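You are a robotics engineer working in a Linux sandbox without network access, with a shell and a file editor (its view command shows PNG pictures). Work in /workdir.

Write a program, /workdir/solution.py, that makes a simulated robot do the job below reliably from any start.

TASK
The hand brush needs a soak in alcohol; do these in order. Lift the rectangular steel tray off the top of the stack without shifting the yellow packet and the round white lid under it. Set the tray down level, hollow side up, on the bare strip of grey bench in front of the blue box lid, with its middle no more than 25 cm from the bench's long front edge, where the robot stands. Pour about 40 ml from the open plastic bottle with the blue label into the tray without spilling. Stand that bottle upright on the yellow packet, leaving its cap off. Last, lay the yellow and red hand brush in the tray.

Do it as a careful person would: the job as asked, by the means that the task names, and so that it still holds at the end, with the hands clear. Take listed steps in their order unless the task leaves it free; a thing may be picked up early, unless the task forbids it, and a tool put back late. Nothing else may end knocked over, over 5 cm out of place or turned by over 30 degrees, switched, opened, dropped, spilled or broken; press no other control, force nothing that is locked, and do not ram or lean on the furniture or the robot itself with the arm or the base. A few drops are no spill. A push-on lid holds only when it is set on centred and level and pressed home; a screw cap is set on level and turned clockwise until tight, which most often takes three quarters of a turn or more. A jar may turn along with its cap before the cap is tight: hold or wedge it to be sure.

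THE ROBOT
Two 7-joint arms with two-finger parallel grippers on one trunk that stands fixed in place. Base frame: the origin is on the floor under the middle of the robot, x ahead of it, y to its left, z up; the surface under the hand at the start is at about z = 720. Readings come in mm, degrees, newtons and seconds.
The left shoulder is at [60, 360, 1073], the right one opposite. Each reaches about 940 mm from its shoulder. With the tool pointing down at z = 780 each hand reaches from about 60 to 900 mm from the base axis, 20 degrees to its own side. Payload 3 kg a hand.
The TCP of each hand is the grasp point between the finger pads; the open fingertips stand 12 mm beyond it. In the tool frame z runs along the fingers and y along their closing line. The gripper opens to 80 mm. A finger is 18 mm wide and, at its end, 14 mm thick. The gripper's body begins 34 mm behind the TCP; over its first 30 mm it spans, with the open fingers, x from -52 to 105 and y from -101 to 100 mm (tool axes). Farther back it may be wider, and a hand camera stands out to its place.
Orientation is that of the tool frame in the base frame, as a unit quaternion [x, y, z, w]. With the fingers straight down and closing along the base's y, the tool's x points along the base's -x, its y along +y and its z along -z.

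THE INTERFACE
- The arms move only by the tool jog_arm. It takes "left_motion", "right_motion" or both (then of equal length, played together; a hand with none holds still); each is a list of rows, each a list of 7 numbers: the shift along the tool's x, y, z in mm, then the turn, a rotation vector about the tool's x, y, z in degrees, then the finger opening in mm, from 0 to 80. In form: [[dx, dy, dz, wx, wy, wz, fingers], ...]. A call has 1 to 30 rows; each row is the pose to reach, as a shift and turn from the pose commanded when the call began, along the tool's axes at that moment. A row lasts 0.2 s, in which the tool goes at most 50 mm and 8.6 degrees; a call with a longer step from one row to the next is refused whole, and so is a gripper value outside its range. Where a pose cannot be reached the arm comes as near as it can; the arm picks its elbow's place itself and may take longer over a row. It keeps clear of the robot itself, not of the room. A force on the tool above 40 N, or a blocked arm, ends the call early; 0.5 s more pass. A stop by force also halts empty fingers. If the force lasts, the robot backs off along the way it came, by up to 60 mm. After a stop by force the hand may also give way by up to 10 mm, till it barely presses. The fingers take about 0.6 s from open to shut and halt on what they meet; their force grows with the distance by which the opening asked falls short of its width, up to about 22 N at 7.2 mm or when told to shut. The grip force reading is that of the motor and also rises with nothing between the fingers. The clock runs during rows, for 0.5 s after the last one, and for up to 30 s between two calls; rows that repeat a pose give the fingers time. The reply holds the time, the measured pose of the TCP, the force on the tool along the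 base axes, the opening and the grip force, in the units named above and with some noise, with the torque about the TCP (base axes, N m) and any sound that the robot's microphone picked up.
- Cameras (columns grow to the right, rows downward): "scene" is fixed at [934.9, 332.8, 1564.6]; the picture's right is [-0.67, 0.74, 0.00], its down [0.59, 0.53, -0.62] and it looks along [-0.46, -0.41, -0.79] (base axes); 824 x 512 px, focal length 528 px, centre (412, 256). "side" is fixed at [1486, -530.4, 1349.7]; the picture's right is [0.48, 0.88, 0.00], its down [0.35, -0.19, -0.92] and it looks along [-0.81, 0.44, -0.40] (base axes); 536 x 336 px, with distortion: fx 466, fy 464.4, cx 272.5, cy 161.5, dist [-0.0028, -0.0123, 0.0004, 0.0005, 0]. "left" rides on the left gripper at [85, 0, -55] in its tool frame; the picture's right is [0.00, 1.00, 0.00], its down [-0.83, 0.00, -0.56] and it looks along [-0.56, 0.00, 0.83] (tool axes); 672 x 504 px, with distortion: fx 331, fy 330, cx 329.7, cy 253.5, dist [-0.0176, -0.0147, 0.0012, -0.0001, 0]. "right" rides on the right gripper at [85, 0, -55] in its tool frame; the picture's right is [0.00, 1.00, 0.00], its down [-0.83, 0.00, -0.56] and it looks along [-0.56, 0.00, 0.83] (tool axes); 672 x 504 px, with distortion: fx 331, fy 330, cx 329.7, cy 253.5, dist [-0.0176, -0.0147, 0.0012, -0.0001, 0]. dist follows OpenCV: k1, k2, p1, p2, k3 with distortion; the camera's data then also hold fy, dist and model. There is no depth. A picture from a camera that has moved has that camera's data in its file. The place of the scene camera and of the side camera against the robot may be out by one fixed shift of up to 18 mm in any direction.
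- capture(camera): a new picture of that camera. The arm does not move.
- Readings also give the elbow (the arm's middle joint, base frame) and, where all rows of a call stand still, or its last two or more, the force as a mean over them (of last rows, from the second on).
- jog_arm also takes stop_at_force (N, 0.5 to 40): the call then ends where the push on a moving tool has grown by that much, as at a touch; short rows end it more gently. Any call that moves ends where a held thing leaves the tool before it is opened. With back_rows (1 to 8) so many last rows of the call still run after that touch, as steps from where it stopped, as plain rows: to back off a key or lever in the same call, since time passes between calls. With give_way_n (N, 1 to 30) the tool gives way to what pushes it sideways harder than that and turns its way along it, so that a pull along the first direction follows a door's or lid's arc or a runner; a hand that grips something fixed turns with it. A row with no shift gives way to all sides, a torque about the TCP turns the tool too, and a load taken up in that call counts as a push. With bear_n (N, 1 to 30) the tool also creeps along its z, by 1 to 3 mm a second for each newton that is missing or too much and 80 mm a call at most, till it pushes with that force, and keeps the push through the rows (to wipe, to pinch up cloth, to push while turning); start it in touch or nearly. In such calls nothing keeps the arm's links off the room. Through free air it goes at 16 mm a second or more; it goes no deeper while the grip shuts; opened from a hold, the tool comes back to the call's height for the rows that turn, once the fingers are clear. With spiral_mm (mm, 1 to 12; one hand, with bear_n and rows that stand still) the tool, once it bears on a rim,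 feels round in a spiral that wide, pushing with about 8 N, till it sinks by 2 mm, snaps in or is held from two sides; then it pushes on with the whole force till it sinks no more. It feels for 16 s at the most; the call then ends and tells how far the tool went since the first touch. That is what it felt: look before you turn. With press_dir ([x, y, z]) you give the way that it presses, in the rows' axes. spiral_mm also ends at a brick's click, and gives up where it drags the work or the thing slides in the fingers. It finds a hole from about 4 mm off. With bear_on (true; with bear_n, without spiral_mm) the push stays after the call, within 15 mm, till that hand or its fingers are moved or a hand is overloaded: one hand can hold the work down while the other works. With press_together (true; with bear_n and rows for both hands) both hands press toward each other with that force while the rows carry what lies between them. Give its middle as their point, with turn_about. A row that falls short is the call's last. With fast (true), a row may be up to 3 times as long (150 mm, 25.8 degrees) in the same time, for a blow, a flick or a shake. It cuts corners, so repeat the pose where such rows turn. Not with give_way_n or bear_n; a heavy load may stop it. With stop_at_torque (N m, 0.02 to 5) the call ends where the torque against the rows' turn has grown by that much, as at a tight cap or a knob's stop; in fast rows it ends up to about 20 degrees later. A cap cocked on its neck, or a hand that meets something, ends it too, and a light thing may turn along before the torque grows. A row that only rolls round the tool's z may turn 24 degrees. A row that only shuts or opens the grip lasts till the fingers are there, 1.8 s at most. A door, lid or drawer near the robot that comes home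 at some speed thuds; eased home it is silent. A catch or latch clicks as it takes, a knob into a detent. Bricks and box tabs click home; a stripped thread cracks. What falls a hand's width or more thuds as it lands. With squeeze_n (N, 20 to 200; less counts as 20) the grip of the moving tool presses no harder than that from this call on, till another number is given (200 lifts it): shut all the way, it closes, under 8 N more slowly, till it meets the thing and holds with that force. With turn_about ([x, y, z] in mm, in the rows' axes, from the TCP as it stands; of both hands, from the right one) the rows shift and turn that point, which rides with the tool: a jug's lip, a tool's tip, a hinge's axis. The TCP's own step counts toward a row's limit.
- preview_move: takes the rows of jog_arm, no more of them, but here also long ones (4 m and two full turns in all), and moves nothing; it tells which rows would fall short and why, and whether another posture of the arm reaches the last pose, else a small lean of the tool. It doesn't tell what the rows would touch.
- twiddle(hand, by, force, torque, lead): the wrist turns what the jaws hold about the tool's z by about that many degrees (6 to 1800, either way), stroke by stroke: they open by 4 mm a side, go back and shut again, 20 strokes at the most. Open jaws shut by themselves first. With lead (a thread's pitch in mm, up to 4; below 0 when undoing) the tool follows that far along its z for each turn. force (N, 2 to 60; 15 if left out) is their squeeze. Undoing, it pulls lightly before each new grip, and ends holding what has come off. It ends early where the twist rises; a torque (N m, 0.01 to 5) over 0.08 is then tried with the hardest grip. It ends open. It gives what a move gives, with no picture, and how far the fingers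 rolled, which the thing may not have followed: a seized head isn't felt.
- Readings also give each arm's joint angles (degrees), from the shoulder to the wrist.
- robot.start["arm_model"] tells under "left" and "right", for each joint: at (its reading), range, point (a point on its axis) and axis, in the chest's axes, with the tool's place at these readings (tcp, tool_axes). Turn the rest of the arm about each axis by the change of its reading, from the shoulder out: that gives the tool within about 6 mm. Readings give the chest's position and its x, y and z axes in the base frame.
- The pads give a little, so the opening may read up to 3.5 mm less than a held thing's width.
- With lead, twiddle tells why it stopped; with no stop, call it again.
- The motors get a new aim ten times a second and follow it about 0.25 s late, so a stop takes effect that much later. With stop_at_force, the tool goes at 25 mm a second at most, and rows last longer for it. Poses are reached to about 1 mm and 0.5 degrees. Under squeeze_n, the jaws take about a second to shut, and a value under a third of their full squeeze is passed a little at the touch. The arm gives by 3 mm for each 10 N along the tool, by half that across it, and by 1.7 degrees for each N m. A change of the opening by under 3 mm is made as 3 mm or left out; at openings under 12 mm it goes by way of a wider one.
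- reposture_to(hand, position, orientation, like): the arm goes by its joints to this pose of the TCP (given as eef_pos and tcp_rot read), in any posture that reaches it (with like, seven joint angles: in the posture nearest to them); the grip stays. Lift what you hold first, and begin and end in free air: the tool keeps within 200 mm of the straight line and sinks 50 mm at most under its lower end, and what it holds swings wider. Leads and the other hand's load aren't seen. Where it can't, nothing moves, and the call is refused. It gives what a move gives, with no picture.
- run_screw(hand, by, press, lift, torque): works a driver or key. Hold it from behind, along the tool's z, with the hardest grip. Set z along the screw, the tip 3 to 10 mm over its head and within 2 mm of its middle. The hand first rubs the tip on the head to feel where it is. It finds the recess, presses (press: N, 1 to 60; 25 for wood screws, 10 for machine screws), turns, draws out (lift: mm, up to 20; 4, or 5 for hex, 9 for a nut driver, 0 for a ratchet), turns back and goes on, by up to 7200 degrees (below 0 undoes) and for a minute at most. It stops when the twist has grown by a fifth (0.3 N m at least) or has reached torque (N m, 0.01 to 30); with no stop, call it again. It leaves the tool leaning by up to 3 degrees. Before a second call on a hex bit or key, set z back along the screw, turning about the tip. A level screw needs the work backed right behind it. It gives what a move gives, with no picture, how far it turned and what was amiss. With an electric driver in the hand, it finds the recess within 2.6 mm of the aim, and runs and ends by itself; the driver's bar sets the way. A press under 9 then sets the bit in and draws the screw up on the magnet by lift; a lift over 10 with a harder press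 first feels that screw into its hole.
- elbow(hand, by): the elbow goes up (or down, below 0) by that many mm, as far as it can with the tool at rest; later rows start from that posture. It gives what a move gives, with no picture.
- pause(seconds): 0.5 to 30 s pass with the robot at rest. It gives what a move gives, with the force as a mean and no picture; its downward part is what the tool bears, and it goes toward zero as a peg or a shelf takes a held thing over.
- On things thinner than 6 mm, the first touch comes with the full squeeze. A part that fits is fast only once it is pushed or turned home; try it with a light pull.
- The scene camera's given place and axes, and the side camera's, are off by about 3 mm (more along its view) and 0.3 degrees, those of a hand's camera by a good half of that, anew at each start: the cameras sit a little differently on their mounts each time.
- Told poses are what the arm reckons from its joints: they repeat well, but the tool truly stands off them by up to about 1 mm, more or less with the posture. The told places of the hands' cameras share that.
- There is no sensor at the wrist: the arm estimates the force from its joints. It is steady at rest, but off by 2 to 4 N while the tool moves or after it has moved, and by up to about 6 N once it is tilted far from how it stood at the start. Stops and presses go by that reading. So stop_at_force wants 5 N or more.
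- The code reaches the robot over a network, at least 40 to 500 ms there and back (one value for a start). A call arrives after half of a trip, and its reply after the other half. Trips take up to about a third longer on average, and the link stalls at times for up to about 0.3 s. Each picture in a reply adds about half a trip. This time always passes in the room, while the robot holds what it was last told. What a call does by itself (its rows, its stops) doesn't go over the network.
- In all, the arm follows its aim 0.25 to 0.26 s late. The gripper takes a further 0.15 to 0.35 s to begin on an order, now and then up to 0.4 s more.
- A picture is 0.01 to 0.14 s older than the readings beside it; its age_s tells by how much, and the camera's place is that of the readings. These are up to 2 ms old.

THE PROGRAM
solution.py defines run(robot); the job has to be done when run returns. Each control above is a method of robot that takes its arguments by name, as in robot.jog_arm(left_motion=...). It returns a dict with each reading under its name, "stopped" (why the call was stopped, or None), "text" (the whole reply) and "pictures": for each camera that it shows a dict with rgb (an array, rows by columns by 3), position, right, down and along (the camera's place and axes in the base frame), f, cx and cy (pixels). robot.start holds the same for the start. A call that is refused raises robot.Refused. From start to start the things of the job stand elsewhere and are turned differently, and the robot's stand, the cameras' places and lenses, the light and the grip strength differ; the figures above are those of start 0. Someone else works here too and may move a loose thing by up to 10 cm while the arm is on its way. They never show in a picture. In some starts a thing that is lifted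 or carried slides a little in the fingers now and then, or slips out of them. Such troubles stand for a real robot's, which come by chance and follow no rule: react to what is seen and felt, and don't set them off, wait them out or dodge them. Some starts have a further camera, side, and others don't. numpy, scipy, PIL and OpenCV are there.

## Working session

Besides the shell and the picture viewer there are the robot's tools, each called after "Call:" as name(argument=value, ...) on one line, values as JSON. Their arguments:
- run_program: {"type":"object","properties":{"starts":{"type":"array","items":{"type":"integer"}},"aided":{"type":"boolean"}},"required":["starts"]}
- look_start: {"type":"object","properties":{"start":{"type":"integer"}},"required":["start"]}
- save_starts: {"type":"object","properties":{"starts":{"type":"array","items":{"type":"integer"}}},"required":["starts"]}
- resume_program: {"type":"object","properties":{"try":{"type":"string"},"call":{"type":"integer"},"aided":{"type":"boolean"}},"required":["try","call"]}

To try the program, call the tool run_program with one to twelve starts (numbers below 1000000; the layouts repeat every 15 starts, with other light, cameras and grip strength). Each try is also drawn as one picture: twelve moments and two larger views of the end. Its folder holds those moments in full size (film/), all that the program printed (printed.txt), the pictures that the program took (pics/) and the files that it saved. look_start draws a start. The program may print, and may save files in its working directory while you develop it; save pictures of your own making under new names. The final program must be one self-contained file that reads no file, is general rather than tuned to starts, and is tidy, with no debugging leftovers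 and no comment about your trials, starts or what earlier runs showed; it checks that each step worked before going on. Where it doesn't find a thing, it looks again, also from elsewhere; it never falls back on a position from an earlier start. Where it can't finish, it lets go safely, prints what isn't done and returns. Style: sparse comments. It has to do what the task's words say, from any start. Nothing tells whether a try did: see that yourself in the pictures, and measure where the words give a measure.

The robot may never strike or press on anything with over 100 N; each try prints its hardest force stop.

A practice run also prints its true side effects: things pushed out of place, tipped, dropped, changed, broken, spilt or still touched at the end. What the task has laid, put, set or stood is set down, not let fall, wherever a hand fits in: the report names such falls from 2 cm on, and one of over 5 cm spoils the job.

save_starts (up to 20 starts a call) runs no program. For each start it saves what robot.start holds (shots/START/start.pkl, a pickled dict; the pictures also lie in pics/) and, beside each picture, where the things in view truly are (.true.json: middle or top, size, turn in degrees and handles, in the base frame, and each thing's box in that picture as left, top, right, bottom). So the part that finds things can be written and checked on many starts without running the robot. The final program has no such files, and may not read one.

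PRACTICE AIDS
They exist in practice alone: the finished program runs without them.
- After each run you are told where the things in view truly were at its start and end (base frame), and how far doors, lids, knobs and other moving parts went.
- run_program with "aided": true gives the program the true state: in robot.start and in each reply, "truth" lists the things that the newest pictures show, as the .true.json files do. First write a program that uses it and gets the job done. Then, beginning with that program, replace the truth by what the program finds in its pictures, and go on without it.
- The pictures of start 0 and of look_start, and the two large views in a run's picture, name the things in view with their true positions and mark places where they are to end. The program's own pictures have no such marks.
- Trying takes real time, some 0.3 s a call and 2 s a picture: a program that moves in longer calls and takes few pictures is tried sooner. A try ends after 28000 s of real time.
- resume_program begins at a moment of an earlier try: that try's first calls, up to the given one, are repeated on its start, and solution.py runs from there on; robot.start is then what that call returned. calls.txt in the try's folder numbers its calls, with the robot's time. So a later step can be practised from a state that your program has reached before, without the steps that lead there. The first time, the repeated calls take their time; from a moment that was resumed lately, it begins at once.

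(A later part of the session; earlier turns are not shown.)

```bash
cd /workdir; wc -l src/main.py; sed -n 1,420p src/main.py
```

```text
1077 src/main.py
"""Takes the tray off the stack, pours alcohol into it, stands the bottle on the packet and lays the brush in."""
import math

import cv2
import numpy as np
from scipy.ndimage import gaussian_filter1d, median_filter
from scipy.spatial.transform import Rotation as Rot

UP = np.array([0, 0, 1.0])
BENCH = 720.0
PACKET_TOP = BENCH + 42
RIM_HEIGHT = 17
BRUSH_TOP = 22
DOSE_ML = 40

# The bottle's outer radius over its height.
PROFILE = np.array([[0, 24], [3, 26.9], [105, 26.9], [122, 22], [132.3, 14], [150, 14]])
WALL = 1.25
ML_PER_MM = math.pi * (26.9 - WALL) ** 2 / 1000
LEVELS = np.arange(12, 110, 0.25)
LABEL_TOP = 88.8


class Failed(Exception):
    pass


class Dropped(Failed):
    pass


class Loose(Failed):
    pass


# ---------------------------------------------------------------- geometry

def unit(v):
    return np.asarray(v, float) / np.linalg.norm(v)


def flat(degrees):
    return np.array([math.cos(math.radians(degrees)), math.sin(math.radians(degrees)), 0])


def bearing(v):
    return np.degrees(np.arctan2(v[..., 1], v[..., 0]))


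def at_height(p, z):
    return np.array([p[0], p[1], z], float)


def apart(a, b):
    return math.hypot(a[0] - b[0], a[1] - b[1])


def wrapped(degrees, period=360):
    return (degrees + period / 2) % period - period / 2


def rot(axis, degrees):
    return Rot.from_rotvec(unit(axis) * degrees, degrees=True).as_matrix()


def tilt_of(R):
    return math.degrees(math.acos(min(1, R[2, 2])))


def grid(*axes):
    return np.stack(np.meshgrid(*axes), -1).reshape(-1, len(axes))


def downward(heading, swing=0):
    """Fingers down and swung toward the heading; the camera looks that way."""
    return rot(UP, heading) @ rot([0, 1, 0], -swing) @ np.diag([-1, 1, -1])


def sideways(heading, dip):
    """Fingers toward the heading, with the camera on top."""
    return downward(heading + 180, dip - 90)


def looking(eye, target):
    d = unit(np.subtract(target, eye))
    R = sideways(bearing(d), -math.degrees(math.asin(d[2])) - 34)
    return eye - R @ [85, 0, -55], R


def hand_gap(p, R, opening, points):
    """Least distance from the points to the fingers and the gripper's body."""
    d = (points - p) @ R
    half = opening / 2 + 16
    boxes = ([-10, -half, -34], [10, half, 12]), ([-52, -101, -250], [105, 101, -34])
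    return min(np.linalg.norm(np.maximum(np.maximum(lo - d, d - hi), 0), axis=1).min() for lo, hi in boxes)


# ---------------------------------------------------------------- pictures

def sample(image, uv):
    count = uv.size // 2
    rows = np.zeros((-(-count // 1024) * 1024, 2), np.float32)
    rows[:count] = uv.reshape(-1, 2)
    values = cv2.remap(image, rows.reshape(-1, 1024, 2), None, cv2.INTER_CUBIC)
    return values.reshape(len(rows), -1)[:count].reshape(uv.shape[:-1] + image.shape[2:])


class View:
    def __init__(self, picture):
        self.rgb = np.asarray(picture['rgb'], np.float32)
        self.axes = np.array([picture['right'], picture['down'], picture['along']], float)
        self.pos = np.array(picture['position'], float)
        self.focal = np.array([picture['f'], picture.get('fy', picture['f'])], float)
        self.centre = np.array([picture['cx'], picture['cy']], float)
        self.dist = picture.get('dist', [0] * 5)
        self.grey = self.rgb.mean(2)
        smooth = cv2.GaussianBlur(np.log(self.grey + 25), (0, 0), 0.8)
        slopes = np.dstack([cv2.Sobel(smooth, cv2.CV_32F, 1, 0), cv2.Sobel(smooth, cv2.CV_32F, 0, 1)])
        # In units of the picture's grain.
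        self.slopes = slopes / max(np.percentile(np.linalg.norm(slopes, axis=2), 35), 0.005)

    def project(self, points):
        q = (points - self.pos) @ self.axes.T
        x, y = (np.clip(q[..., i] / np.maximum(q[..., 2], 1e-3), -1.6, 1.6) for i in (0, 1))
        k1, k2, p1, p2, k3 = self.dist
        r2 = x * x + y * y
        gain = 1 + r2 * (k1 + r2 * (k2 + r2 * k3))
        u = x * gain + 2 * p1 * x * y + p2 * (r2 + 2 * x * x)
        v = y * gain + 2 * p2 * x * y + p1 * (r2 + 2 * y * y)
        return np.stack([u, v], -1) * self.focal + self.centre

    def coloured(self, names):
        rgb = cv2.GaussianBlur(self.rgb, (0, 0), 0.8) + 8
        neutral = np.median(rgb[np.ptp(rgb, axis=2) < 0.3 * rgb.max(2)], 0)
        r, g, b = np.moveaxis(rgb / neutral, 2, 0)
        masks = dict(red=(r > 1.75 * g) & (r > 1.4 * b) & (g < 1.35 * b) & (r > 0.4),
                     yellow=(g > 1.35 * b) & (r > 1.7 * b) & (r > g) & (r > 0.3),
                     blue=(b > 1.6 * r) & (b > 1.15 * g) & (b > 0.3))
        return np.any([masks[name] for name in names], 0).astype(np.float32)

    def patches(self, names, centre, reach, step):
        """The largest patches of these colours, as points on the level of the centre."""
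        span = np.arange(-reach, reach, step)
        spots = centre + grid(span, span, [0])
        mask = sample(self.coloured(names), self.project(spots)).reshape(len(span), -1) > 0.5
        _, labels, stats, _ = cv2.connectedComponentsWithStats(mask.astype(np.uint8))
        largest = 1 + np.argsort(-stats[1:, 4])[:10]
        return [spots[labels.ravel() == k] for k in largest if stats[k, 4] * step ** 2 > 200]


# ---------------------------------------------------------------- outlines
# Rows of point, tangent and the brighter side (1 right, -1 left, 0 either).

def line(a, b, count, bright=0):
    return np.c_[np.linspace(a, b, count), np.tile([*unit(np.subtract(b, a)), bright], (count, 1))]


def arc(radius, z, degrees, bright=0):
    c, s = np.cos(np.radians(degrees)), np.sin(np.radians(degrees))
    return np.c_[radius * c, radius * s, np.full_like(c, z), -s, c, np.zeros_like(c), np.full_like(c, bright)]


def placed(outline, p, R=np.eye(3)):
    return np.c_[outline[:, :3] @ R.T + p, outline[:, 3:6] @ R.T, outline[:, 6]]


def rim_outline(length, width, corner):
    a, b = length / 2 - corner, width / 2 - corner
    quarters = [np.vstack([line([x + corner, -y, 0], [x + corner, y, 0], int(y / 3), 1),
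                           placed(arc(corner, 0, [22.5, 45, 67.5], 1), [x, y, 0])]) for x, y in ((a, b), (b, a)) * 2]
    return np.vstack([placed(quarter, 0, rot(UP, 90 * k)) for k, quarter in enumerate(quarters)])


RIM = rim_outline(126.4, 86.5, 12.5)
OPEN_PADS = np.vstack([line(np.multiply(a, [1, s, 1]), np.multiply(b, [1, s, 1]), 7, -s) for s in (1, -1) for a, b in (
    ((9, 43, 9.6), (9, 47, 9.6)), ((9, 49, 7), (9, 49, -4)),
    ((7, 47.35, -6), (-7, 47.35, -6)), ((-9, 46, -4.9), (-9, 42, -4.9)))])


def bottle_outline(eye, lowest=8):
    """Mouth and silhouette of an upright bottle at the origin, as seen from the eye."""
    ring = np.arange(-66, 294, 12.0)
    parts = [arc(12.65, 150, ring, 1), arc(13.95, 150, ring[:12], -1), arc(13.95, 150, ring[12:])]
    z, r = PROFILE.T
    slope = np.diff(r) / np.diff(z)
    for i in range(1, len(slope)):
        below, above = np.degrees(np.arccos(np.clip(
            (r[i] + slope[i - 1:i + 1] * (eye[2] - z[i])) / math.hypot(eye[0], eye[1]), -1, 1)))
        for side in (1, -1):
            parts.append(arc(r[i], z[i], side * np.arange(below + 3, above, 6.0)))
            if 0 < above < 180:
                ends = [r[k] * flat(side * above) + z[k] * UP for k in (i, i + 1)]
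                parts.append(line(*ends, int(z[i + 1] - z[i]) // 3 + 2)[1:-1])
    outline = np.vstack(parts)
    return placed(outline[outline[:, 2] > lowest], 0, rot(UP, bearing(eye)))


def standing_bottle(foot, view, guess):
    return placed(bottle_outline(view.pos - guess), foot)


def tray_pose(x):
    return x[:3], Rot.from_euler('ZYX', x[3:], degrees=True).as_matrix()


def posed_rim(x, view, guess):
    return placed(RIM, *tray_pose(x))


# ---------------------------------------------------------------- fitting

def normals(view, outline):
    uv = view.project(outline[:, :3])
    t = view.project(outline[:, :3] + 0.1 * outline[:, 3:6]) - uv
    t /= np.linalg.norm(t, axis=1, keepdims=True) + 1e-9
    return uv, np.c_[-t[:, 1], t[:, 0]]


def edge_table(view, outline, reach, faint):
    """For each point and each quarter pixel across the outline: how clear an edge peaks there, from 0 to 1."""
    uv, n = normals(view, outline)
    g = sample(view.slopes, uv[:, None] + np.arange(-4 * reach, 4 * reach + 1)[:, None] / 4 * n[:, None])
    across = g[..., 0] * n[:, :1] + g[..., 1] * n[:, 1:]
    along = np.abs(g[..., 0] * n[:, 1:] - g[..., 1] * n[:, :1])
    across = np.where(outline[:, 6:] == 0, np.abs(across), across * outline[:, 6:])
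    peak = across >= cv2.dilate(across, np.ones((1, 9), np.uint8))
    return peak * np.maximum(across - 1.5 * along, 0) / (np.abs(across) + faint)


def support(view, outline, faint=4):
    return float(edge_table(view, outline, 2, faint)[:, 4:-4].max(1).mean())


def snap(views, model, x, spread, rounds=4, faint=4):
    """Fits x so that the outline model(x, view, guess) lies on edges; gives x and its support."""
    rng = np.random.default_rng(0)
    x = np.array(x, float)
    for k in range(rounds):
        sigma = np.array(spread) * 0.4 ** k
        outlines = [model(x, view, x) for view in views]
        blocks = []
        for view, outline in zip(views, outlines):
            uv, n = normals(view, outline)
            nudged = [view.project(model(x + d / 20, view, x)[:, :3]) for d in np.diag(sigma)]
            blocks.append(20 * ((nudged - uv) * n).sum(2).T)
        J = np.vstack(blocks)
        reach = int(np.clip(3 * np.percentile(np.linalg.norm(J, axis=1), 90), 5, 120))
        table = np.vstack([edge_table(view, outline, reach, faint) for view, outline in zip(views, outlines)])
        table[:, [0, -1]] = 0
        mean, cov = np.zeros(len(x)), np.eye(len(x))
        for i in range(10):
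            blur = 4 * max(0.6, 0.15 * np.sqrt(np.median((J @ cov * J).sum(1))))
            smooth = np.minimum(cv2.GaussianBlur(table, (0, 1), blur) * blur * 2.5, 1)
            tries = np.vstack([mean, rng.multivariate_normal(mean, cov, 400 if i else 3000)])
            columns = np.clip((tries @ J.T + reach) * 4 + 0.5, 0, 8 * reach).astype(int)
            best = tries[np.argsort(-smooth[np.arange(len(J)), columns].sum(1))[:25]]
            cov = 0.75 * np.cov(best.T, bias=True) + 0.2 * cov
            mean = best[0] if i < 6 else best.mean(0)
        x = x + mean * sigma
    return x, np.mean([support(view, model(x, view, x), faint) for view in views])


def scan(view, outline, spots, turns, slack):
    """Edge evidence for the outline at each spot and turn, blurred by slack millimetres."""
    g = (view.slopes @ [1, 1j]) ** 2
    g /= np.abs(g) + 25
    blur = slack * view.focal[0] / np.linalg.norm(spots.mean(0) - view.pos)
    field = cv2.GaussianBlur(np.dstack([g.real, g.imag]).astype(np.float32), (0, 0), blur)

    def seen(points, part):
        xy = np.exp(1j * np.radians(turns[part, None])) * (points[:, :2] @ [1, 1j])
        return view.project(spots[part, None] + np.dstack([xy.real, xy.imag, np.broadcast_to(points[:, 2], xy.shape)]))

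    scores = []
    for part in np.array_split(np.arange(len(spots)), len(spots) // 5000 + 1):
        uv = seen(outline[:, :3], part)
        direction = np.angle((seen(outline[:, :3] + outline[:, 3:6], part) - uv) @ [1, 1j])
        scores.append(-(sample(field, uv) @ [1, 1j] * np.exp(-2j * direction)).real.mean(1))
    return np.concatenate(scores)


def peaks(poses, score, count, distance):
    for _ in range(count):
        best = poses[score.argmax()]
        yield best
        score = np.where(np.linalg.norm(poses - best, axis=1) > distance, score, -np.inf)


# ---------------------------------------------------------------- finding things

def find_tray(views, near, reach, heights, least=0.38):
    """Middle and axes of the tray's rim."""
    span = np.arange(-reach, reach, 5.0)
    poses = grid(near[0] + span, near[1] + span, heights, np.arange(-180, 0, 10.0))
    score = sum(scan(view, RIM[::4], poses[:, :3], poses[:, 3], 2.2) for view in views)
    fits = [snap(views, posed_rim, [*pose, 0, 0], [3, 3, 3, 3, lean, lean], faint=10)
            for pose in peaks(poses, score, 6, 15) for lean in ((0.5, 6) if len(heights) > 1 else (0.5,))]
    x, fit = max(fits, key=lambda f: f[1])
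    return tray_pose(x) if fit > least else None


def find_bottle(views, near, reach):
    spots = grid(*(c + np.arange(-r, r, 3.0) for c, r in zip(near, reach)), [near[2]])
    score = sum(scan(view, bottle_outline(np.array([350, 0, view.pos[2] - near[2]]))[::3],
                     spots, bearing(view.pos - spots), 1.4) for view in views)
    fits = [snap(views, standing_bottle, spot, [3, 3, 0.5], rounds=3)[0] for spot in peaks(spots, score, 8, 12)]
    best_two = [np.sort([support(view, standing_bottle(foot, view, foot)) for view in views])[-2:] for foot in fits]
    k = np.mean(best_two, 1).argmax()
    return fits[k] if best_two[k].mean() > 0.24 and best_two[k][0] > 0.17 else None


def find_packet(view, near):
    for points in view.patches(['yellow'], at_height(near, PACKET_TOP - 15), 190, 1.5):
        middle, size, _ = cv2.minAreaRect(points[:, :2].astype(np.float32))
        if 70 < min(size) < 135 and 105 < max(size) < 160:
            return at_height(middle, PACKET_TOP)
    return None


def find_brush(view, near, reach):
    """Middle of the red grip, on the level of near, and the direction of the head."""
    step = max(1.0, reach / 250)
    warm = view.patches(['red', 'yellow'], near, reach, step)
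    for red in view.patches(['red'], near, reach, step):
        grip = red.mean(0)
        around, body = np.vstack(warm) - grip, red
        for _ in range(3):
            head = np.linalg.svd(body - body.mean(0), full_matrices=False)[2][0]
            strip = around[(np.abs(around @ np.cross(UP, head)) < 22) & (np.abs(around @ head) < 110)]
            head *= 1 if (strip @ head).sum() > 0 else -1
            body = strip[strip @ head > -60]
        if 450 < len(red) * step ** 2 < 2800 and np.ptp(body @ head) > 110 and len(body) > 1.6 * len(red):
            return grip, head
    return None


def find_front_edge(views, stack):
    """The point of the bench's front edge beside the stack, and the direction across the bench."""
    edge = line([0, -300, 0], [0, 300, 0], 60)
    poses = grid(stack[0] - np.arange(85, 330, 2.0), [stack[1]], [BENCH], np.arange(-20, 20, 0.5))
    score = np.mean([scan(view, edge, poses[:, :3], poses[:, 3], 2.0) for view in views], 0)
    nearest = poses[score > 0.85 * score.max(), 0].max()
    best = np.argmax(score * (poses[:, 0] > nearest - 12))
    return (poses[best, :3], flat(poses[best, 3])) if score[best] > 0.25 else None


# ---------------------------------------------------------------- the liquid

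def level_signs(view, foot, axis=UP):
    """For each of LEVELS on the bottle's far wall: how clearly it gets darker below, and how much it glints."""
    turns = np.arange(-85, 86.0)
    wall = arc(26.9 - WALL, 0, bearing(foot - view.pos) + turns)[:, :3]
    uv = view.project(foot + wall + LEVELS[:, None, None] * axis / axis[2])
    t = np.gradient(uv, axis=1)
    n = np.dstack([-t[..., 1], t[..., 0]]) / (np.linalg.norm(t, axis=2, keepdims=True) + 1e-9)
    n *= np.sign((n * np.gradient(uv, axis=0)).sum(2, keepdims=True))
    darker = np.clip((sample(view.slopes, uv) * n).sum(2), -2, 3)
    rows, columns = np.mgrid[:len(LEVELS), :len(turns)].astype(np.float32)
    step = np.max([cv2.remap(darker, columns, rows + np.float32(slant * turns / 55), cv2.INTER_LINEAR)[:, 30:-30].mean(1)
                   for slant in range(-6, 7, 2)], 0)
    step = (step - median_filter(step, 49)) * np.where(np.abs(LEVELS - LABEL_TOP) < 2.5, 0.4, 1)

    grey = cv2.GaussianBlur(view.grey, (0, 0), 0.6)
    ground = sample(cv2.morphologyEx(grey, cv2.MORPH_OPEN, np.ones((5, 5), np.uint8)), uv)
    bright = sample(grey, uv) - ground
    unprinted = cv2.erode(ground, np.ones((21, 9), np.uint8)) > 0.75 * np.median(ground)
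    glint = gaussian_filter1d((np.clip((bright - 3 * np.median(bright) - 5) / 12, 0, 1) * unprinted).mean(1), 4)
    return np.array([step, np.tanh(np.roll(glint - median_filter(glint, 81), 3) / 0.05)])


def read_level(signs, lowest=26, highest=105):
    """The liquid's level, or None where no height stands out."""
    step, glint = np.mean(signs, 0)
    score = (step + 2 * glint) * ((LEVELS > lowest) & (LEVELS < highest))
    close = np.abs(LEVELS - LEVELS[score.argmax()])
    if score.max() < max(1.0, 1.3 * score[close > 5].max()):
        return None
    return LEVELS[np.argmax((gaussian_filter1d(step, 1.5) + 0.5 * glint) * (close <= 2))]


def tilt_leaving(level):
    """The tilt at which the bottle drains down to this level."""
    z = np.arange(1.5, 150, 0.25)
    r = np.interp(z, *PROFILE.T) - WALL
    tilts = np.arange(100, 60, -0.5)
    depth = np.clip(((150 - z) / np.tan(np.radians(tilts[:, None])) - r[-1]) / r, -1, 1)
    ml = (r * r * (np.arcsin(depth) + depth * np.sqrt(1 - depth ** 2) + np.pi / 2)).sum(1) * 0.25e-3
    # The flow dies away while the liquid still stands a little above the lip.
    return np.interp(level - 4.3, z[0] + ml / ML_PER_MM, tilts)


# ---------------------------------------------------------------- the arms

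class Chain:
    def __init__(self, start, hand):
        model = start['arm_model'][hand]
        chest, origin = np.array(start['chest axes']).T, np.array(start['chest position'])
        self.at = np.array(model['at'])
        self.low, self.high = np.array(model['range']).T
        self.points = np.array(model['point']) @ chest.T + origin
        self.axes = np.array([unit(chest @ axis) for axis in model['axis']])
        self.tcp = chest @ model['tcp'] + origin
        self.R = Rot.from_matrix(chest @ np.array(model['tool_axes']).T).as_matrix()

    def forward(self, q):
        R, shift, points, axes = np.eye(3), np.zeros(3), [], []
        turns = Rot.from_rotvec(self.axes * (q - self.at)[:, None], degrees=True).as_matrix()
        for point, axis, turn in zip(self.points, self.axes, turns):
            points.append(R @ point + shift)
            axes.append(R @ axis)
            shift = shift + R @ (point - turn @ point)
            R = R @ turn
        return R @ self.tcp + shift, R @ self.R, np.array(points), np.array(axes)

    def solve(self, p, R, rest):
        """Joint angles near rest for this pose, and whether they reach it."""
        q = np.array(rest, float)
        middle, half = (self.low + self.high) / 2, (self.high - self.low) / 2
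        for k in range(60):
            tcp, frame, points, axes = self.forward(q)
```

```bash
cd /workdir; sed -n 420,760p src/main.py
```

```text
            tcp, frame, points, axes = self.forward(q)
            error = np.r_[(p - tcp) / 300, Rot.from_matrix(R @ frame.T).as_rotvec()]
            J = np.vstack([np.cross(axes, tcp - points).T / 300, axes.T])
            inverse = J.T @ np.linalg.inv(J @ J.T + 1e-3 * np.eye(6))
            dq = inverse @ error
            if k < 50:
                dq += (np.eye(7) - inverse @ J) @ (0.2 * np.radians(rest - q) - 0.3 * ((q - middle) / half) ** 9)
            q = np.clip(q + np.degrees(dq) * 0.3 / max(0.3, np.abs(dq).max()), self.low, self.high)
        return q, np.abs(error).max() < 5e-3


class Arm:
    def __init__(self, robot, name, rest):
        self.robot, self.name, self.rest = robot, name, np.array(rest, float)
        self.chain = Chain(robot.start, name)
        self.opening = 80
        self.held_width = 0
        self.camera_error = np.zeros(3)
        self.read(robot.start)

    def read(self, reply):
        self.p = np.array(reply[self.name + '_eef_pos'], float)
        self.R = Rot.from_quat(reply[self.name + '_tcp_rot']).as_matrix()
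        self.width = reply[self.name + '_gripper_width']
        self.stopped = reply['stopped']
        narrower = self.held_width - self.width > max(1.3, 0.2 * self.held_width)
        if self.held_width and (narrower or 'left the tool' in str(self.stopped)):
            self.held_width = 0
            raise Dropped(f'a thing slipped out of the {self.name} hand')

    def look(self):
        view = View(self.robot.capture(camera=self.name)['pictures'][self.name])
        view.pos += self.camera_error @ view.axes
        view.tool = self.p, self.R
        return view

    def calibrate(self, views):
        """Corrects the camera's place by where the open finger pads show in its pictures."""
        def pads(error, view, guess):
            return placed(OPEN_PADS, view.tool[0] - error @ view.axes, view.tool[1])

        error, fit = snap(views, pads, [0, 0, 0], [2.5] * 3, faint=10)
        if fit > 0.4:
            self.camera_error += error
            for view in views:
                view.pos += error @ view.axes

    def reaches(self, p, R):
        return self.chain.solve(p, R, self.rest)[1]

    def pause(self, seconds):
        self.read(self.robot.pause(seconds=seconds))

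    def follow(self, poses, step=35, turn=7, slack=10, **guard):
        """Goes through the poses; with a guard, tells whether a touch ended the way."""
        path = [(self.p, self.R)]
        for p, R in poses:
            p0, R0 = path[-1]
            d, w = p - p0, Rot.from_matrix(R0.T @ R).as_rotvec(degrees=True)
            n = math.ceil(max(np.linalg.norm(d) / step, np.linalg.norm(w) / turn, 1))
            path += [(p0 + d * k / n, R0 @ Rot.from_rotvec(w * k / n, degrees=True).as_matrix()) for k in range(1, n + 1)]
        for i in range(1, len(path), 30):
            p0, R0 = path[i - 1]
            rows = [[*(R0.T @ (p - p0)).tolist(), *Rot.from_matrix(R0.T @ R).as_rotvec(degrees=True).tolist(), self.opening]
                    for p, R in path[i:i + 30]]
            self.read(self.robot.jog_arm(**{self.name + '_motion': rows}, **guard))
            if self.stopped:
                break
        if not guard and np.linalg.norm(self.p - path[-1][0]) > slack:
            raise Failed(f'the {self.name} arm fell short: {self.stopped or "out of reach"}')
        return bool(self.stopped)

    def move(self, p, R=None, **how):
        return self.follow([(np.asarray(p, float), self.R if R is None else R)], **how)

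    def travel(self, p, R):
        """Goes through free air by the joints, into an easy posture."""
        q, _ = self.chain.solve(p, R, self.rest)
        self.read(self.robot.reposture_to(hand=self.name, position=np.asarray(p, float).tolist(),
                                          orientation=Rot.from_matrix(R).as_quat().tolist(), like=q.tolist()))

    def go(self, p, R):
        """Goes straight through free air, or by the joints where that falls short."""
        try:
            self.move(p, R)
        except Failed:
            self.travel(p, R)

    def lower(self, p, R):
        """Lowers the held thing until it bears, which is expected with the hand at p."""
        for _ in range(2):
            touched = self.move(p - 9 * UP, R, step=1.5, stop_at_force=5)
            if self.p[2] < p[2] + 4:
                break
        return touched

    def set_fingers(self, opening):
        self.opening, self.held_width = opening, 0
        self.follow([(self.p, self.R)] * 3, slack=math.inf)

    def grasp(self, least, most):
        before = self.opening
        self.set_fingers(0)
        if least < self.width < most:
            self.held_width = self.width
        else:
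            self.set_fingers(before)
        return self.held_width > 0

    def shed(self, opening, lowest):
        """Opens the fingers; what still hangs in them is first lowered until it bears."""
        self.held_width = 0
        self.pause(1)
        if self.width > 1:
            self.move(at_height(self.p, min(lowest, self.p[2])), step=3, stop_at_force=5)
        self.set_fingers(opening)

    def withdraw(self, z):
        self.move(self.p - 40 * self.R[:, 2], step=10, slack=25)
        self.move(at_height(self.p + [25, 0, 0], max(z, self.p[2])), slack=40)
        self.opening = 80


class HeldBottle:
    """The bottle's pose in the hand, followed by the hand's camera since it may slide."""

    def __init__(self, arm, foot, heading):
        self.arm = arm
        self.mouth = arm.R.T @ (foot + 150 * UP - arm.p)
        self.axes = arm.R.T @ rot(UP, heading)
        self.slide = np.zeros(5)
        self.slid = False
        view = arm.look()
        self.eye, self.eye_axes = arm.R.T @ (view.pos - arm.p), view.axes @ arm.R

    def in_hand(self, slide):
        axes = Rot.from_rotvec([0, *slide[3:]], degrees=True).as_matrix() @ self.axes
        return self.mouth + slide[:3] - 150 * axes[:, 2], axes

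    def pose(self, slide=None):
        foot, axes = self.in_hand(self.slide if slide is None else slide)
        return self.arm.p + self.arm.R @ foot, self.arm.R @ axes

    def hand_for(self, foot, axes):
        foot_in_hand, axes_in_hand = self.in_hand(self.slide)
        R = axes @ axes_in_hand.T
        return foot - R @ foot_in_hand, R

    def outline(self, slide, view, guess):
        foot, axes = self.pose(guess)
        return placed(bottle_outline(axes.T @ (view.pos - foot), 75), *self.pose(slide))

    def check(self):
        for spread in (1, 2, 3):
            view = self.arm.look()
            view.pos, view.axes = self.arm.p + self.arm.R @ self.eye, self.eye_axes @ self.arm.R.T
            slide, fit = snap([view], self.outline, self.slide, spread * np.array([3, 1, 3, 4, 1]), rounds=4 + spread)
            if fit > 0.24:
                self.slid = np.linalg.norm(slide[:3] - self.slide[:3]) > 0.6
                # The angle shows best while the bottle is upright.
                if self.slid:
                    self.slide = slide
                elif tilt_of(self.pose()[1]) < 10:
                    self.slide = (self.slide + slide) / 2
                return view
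        raise Failed('the bottle cannot be made out in the hand')

    def loose(self):
        """Whether it has swung far, or sunk till the pads reach its shoulder."""
        foot, axes = self.in_hand(self.slide)
        return -foot @ axes[:, 2] > 96 or abs(self.slide[3]) > 11

    def level_signs(self):
        view = self.check()
        foot, axes = self.pose()
        return level_signs(view, foot, axes[:, 2])


# ---------------------------------------------------------------- the job

LEFT_LOOKOUTS = [([400, 60, 1040], downward(0, -12)), ([420, 20, 1000], downward(-90, 12)),
                 ([500, -40, 1070], downward(-45)), ([480, 200, 1070], downward(-10, 5))]
RIGHT_LOOKOUTS = [looking(np.array(eye), target) for eye, target in (
    ([400, -620, 1100], [400, -260, 740]), ([520, -480, 1080], [390, -200, 740]),
    ([330, -700, 1120], [480, -400, 740]), ([420, -430, 1130], [460, -60, 740]))]
LEFT_PARK = [480, 490, 1020], downward(-90)
RIGHT_PARK = [420, -380, 1000], sideways(100, 15)
BOTTLE_AREA = [450, -230, BENCH], [260, 420]
POUR_HEADING = 128
STAND_HEADING = 110
CARRY_HEIGHT = PACKET_TOP + 14


class Job:
    def __init__(self, robot):
        self.robot = robot
        self.left = Arm(robot, 'left', [15, 10, 10, 140, 0, 40, 0])
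        self.right = Arm(robot, 'right', [-15, 25, 0, 130, 50, 90, 10])
        self.stack = self.goal = self.along = self.edge = self.across = None
        self.tray = self.tray_axes = self.foot = self.bottle = self.first_level = None
        self.signs = []

    def ground(self, p):
        return at_height(p, PACKET_TOP if apart(p, self.stack) < 55 else BENCH)

    def survey(self):
        """Finds the stack, the bottle, the bench's edge and the blue lid, and picks the tray's place."""
        above, views = [], []
        for k, (left, right) in enumerate(zip(LEFT_LOOKOUTS, RIGHT_LOOKOUTS)):
            self.right.travel(*right)
            self.left.travel(*left)
            above.append(self.left.look())
            views += [above[-1], self.right.look()]
            if k == 0:
                continue
            if k == 1:
                self.left.calibrate(views[::2])
                self.right.calibrate(views[1::2])
            tray = find_tray(above[-2:], [430, 20], 230, [PACKET_TOP + RIM_HEIGHT])
            edge = tray and find_front_edge(views, tray[0])
            self.foot = find_bottle(views[-4:], *BOTTLE_AREA)
            blue = [p for view in views for p in view.patches(['blue'], np.array([700, 100, BENCH]), 500, 5)[:1]]
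            lid = max(blue, key=len, default=[])
            if edge and self.foot is not None and len(lid) > 800:
                self.stack = self.tray = tray[0]
                self.edge, self.across = edge
                self.along = np.cross(UP, self.across)
                first, last = np.percentile((lid - self.edge) @ self.along, [1, 99])
                sideways_mm = np.clip((self.stack - self.edge) @ self.along + 215, first + 70, last - 70)
                self.goal = self.edge + 165 * self.across + sideways_mm * self.along + RIM_HEIGHT * UP
                return
        raise Failed('the tray, the bottle, the bench edge and the blue lid were not all found')

    def locate_bottle(self):
        near = [looking(self.foot + offset, self.foot + 50 * UP)
                for offset in ([0, -320, 390], [130, -270, 370], [-90, -290, 400])]
        views = []
        for lookouts, area in ((near, (self.foot, [150, 150])), (RIGHT_LOOKOUTS, BOTTLE_AREA)):
            for pose in lookouts:
                if self.right.reaches(*pose):
                    self.right.travel(*pose)
                    views.append(self.right.look())
                    foot = find_bottle(views[-3:], *area) if len(views) > 1 else None
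                    if foot is not None:
                        self.foot = foot
                        return
        raise Failed('no standing bottle was found')

    def locate_tray(self):
        heights = np.linspace(BENCH, PACKET_TOP, 3) + RIM_HEIGHT
        for offset, z, heading, reach in (([0, 0], 940, -90, 130), ([50, 30], 1000, -40, 180),
                                          ([30, 90], 1060, -90, 240), ([60, -60], 1060, 0, 240)):
            self.left.go(at_height(np.maximum(self.tray[:2] + offset, [370, -180]), z), downward(heading))
            view = self.left.look()
            found = find_tray([view], self.tray, reach, heights, least=0.47)
            if found:
                self.tray, self.tray_axes = found
                return view
        raise Failed('the tray was not found')

    def tray_grasp(self):
        """A pinch on the tray's wall that keeps clear of bottle and stack, and the hand's pose to set it down."""
        bottle = np.vstack([arc(27, z, np.arange(0, 360, 20))[:, :3] for z in range(10, 151, 20)]) + self.foot
        stack = np.vstack([arc(r, z, np.arange(0, 360, 10))[:, :3] for r, z in ((78, 12), (65, 42), (35, 42))])
        stack += at_height(self.stack, BENCH)
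        turn = wrapped(bearing(self.along) - bearing(self.tray_axes[:, 0]), 180)
        shift = rot(UP, bearing(self.tray_axes[:, 0]) + turn) @ self.tray_axes.T
        options = []
        for wall in (0, 90, 180, 270):
            out, half = flat(wall), 63.5 if wall % 180 == 0 else 43.5
            for heading in (wall - 90, wall + 90):
                p = self.tray + self.tray_axes @ (half * out + 2 * UP)
                R = self.tray_axes @ rot(np.cross(UP, out), 8) @ downward(heading)
                there = self.goal + shift @ (p - self.tray), shift @ R
                gap = min(hand_gap(p, R, 26, bottle) - 15, 4 * hand_gap(p, R, 26, stack), 15)
                wrist = max(abs(wrapped(bearing(-M[:, 0]) + 60)) for M in (R, there[1]))
                cost = 0.04 * wrist + 0.2 * half - (self.tray_axes @ out)[0] - gap
                options.append((cost, (p, R), there))
        for _, here, there in sorted(options, key=lambda option: option[0]):
            if self.left.reaches(*here) and self.left.reaches(*there):
                return here, there
        raise Failed('the tray is out of reach')

    def carry_tray(self):
        arm = self.left
        (p, R), (goal, goal_R) = self.tray_grasp()
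        arm.opening = 26
        arm.go(at_height(p, arm.p[2]), R)
        arm.move(p - 45 * R[:, 2], R)
        angles = Rot.from_matrix(self.tray_axes).as_euler('ZYX', degrees=True)
        seen, fit = snap([arm.look()], posed_rim, [*self.tray, *angles], [2, 2, 2, 1, 1, 1], faint=10)
        if fit < 0.35 or apart(seen, self.tray) > 5:
            return False
        arm.move(p, R, step=10)
        if not arm.grasp(0.9, 6):
            return False
        z = PACKET_TOP + RIM_HEIGHT + 30
        held = arm.R.T @ (self.tray - arm.p)
        try:
            arm.move(at_height(p, z), R, step=6)
            arm.move(at_height(goal, z), goal_R, step=20, turn=4)
            arm.move(goal + 16 * UP, goal_R, step=10)
            arm.lower(goal, goal_R)
            return True
        except Dropped:
            return False
        finally:
            self.tray = arm.p + arm.R @ held

    def shift_tray(self):
        self.survey()
        set_down = False
        for _ in range(6):
            view = self.locate_tray()
            level = abs(self.tray[2] - self.goal[2]) < 7 and tilt_of(self.tray_axes) < 5
            if set_down and level and apart(self.tray, self.goal) < 30:
                packet = find_packet(view, self.stack)
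                self.stack = self.stack if packet is None else packet
                self.watch_from([0, 0, 0])
                return
            if self.tray[2] > PACKET_TOP + 10 and tilt_of(self.tray_axes) < 5 and apart(self.tray, self.stack) > 40:
                self.stack = self.tray
            if snap([self.right.look()], standing_bottle, self.foot, [3, 3, 1])[1] < 0.2:
                self.locate_bottle()
                self.right.travel(*RIGHT_LOOKOUTS[0])
            set_down = self.carry_tray()
            self.left.set_fingers(24)
            self.left.withdraw(900)
        raise Failed('the tray did not come to lie level at its place')

    def approach_bottle(self, heading):
        """Closes in on the bottle, looking on the way; tells whether it ended between the fingers."""
        arm, R, views, way = self.right, sideways(heading, 15), [], []
        for back, z, step in ((153, 218, 35), (153, 118, 35), (113, 113, 20), (63, 93, 20), (3, 88, 10)):
            way.append((self.ground(self.foot) + z * UP - back * flat(heading), R))
            arm.move(*way[-1], step=step)
            views.append(arm.look())
            seen, fit = snap(views[-1:], standing_bottle, self.foot, [3, 3, 1])
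            if fit < 0.21 or apart(seen, self.foot) > 12:
                break
            if len(views) > 1:
```

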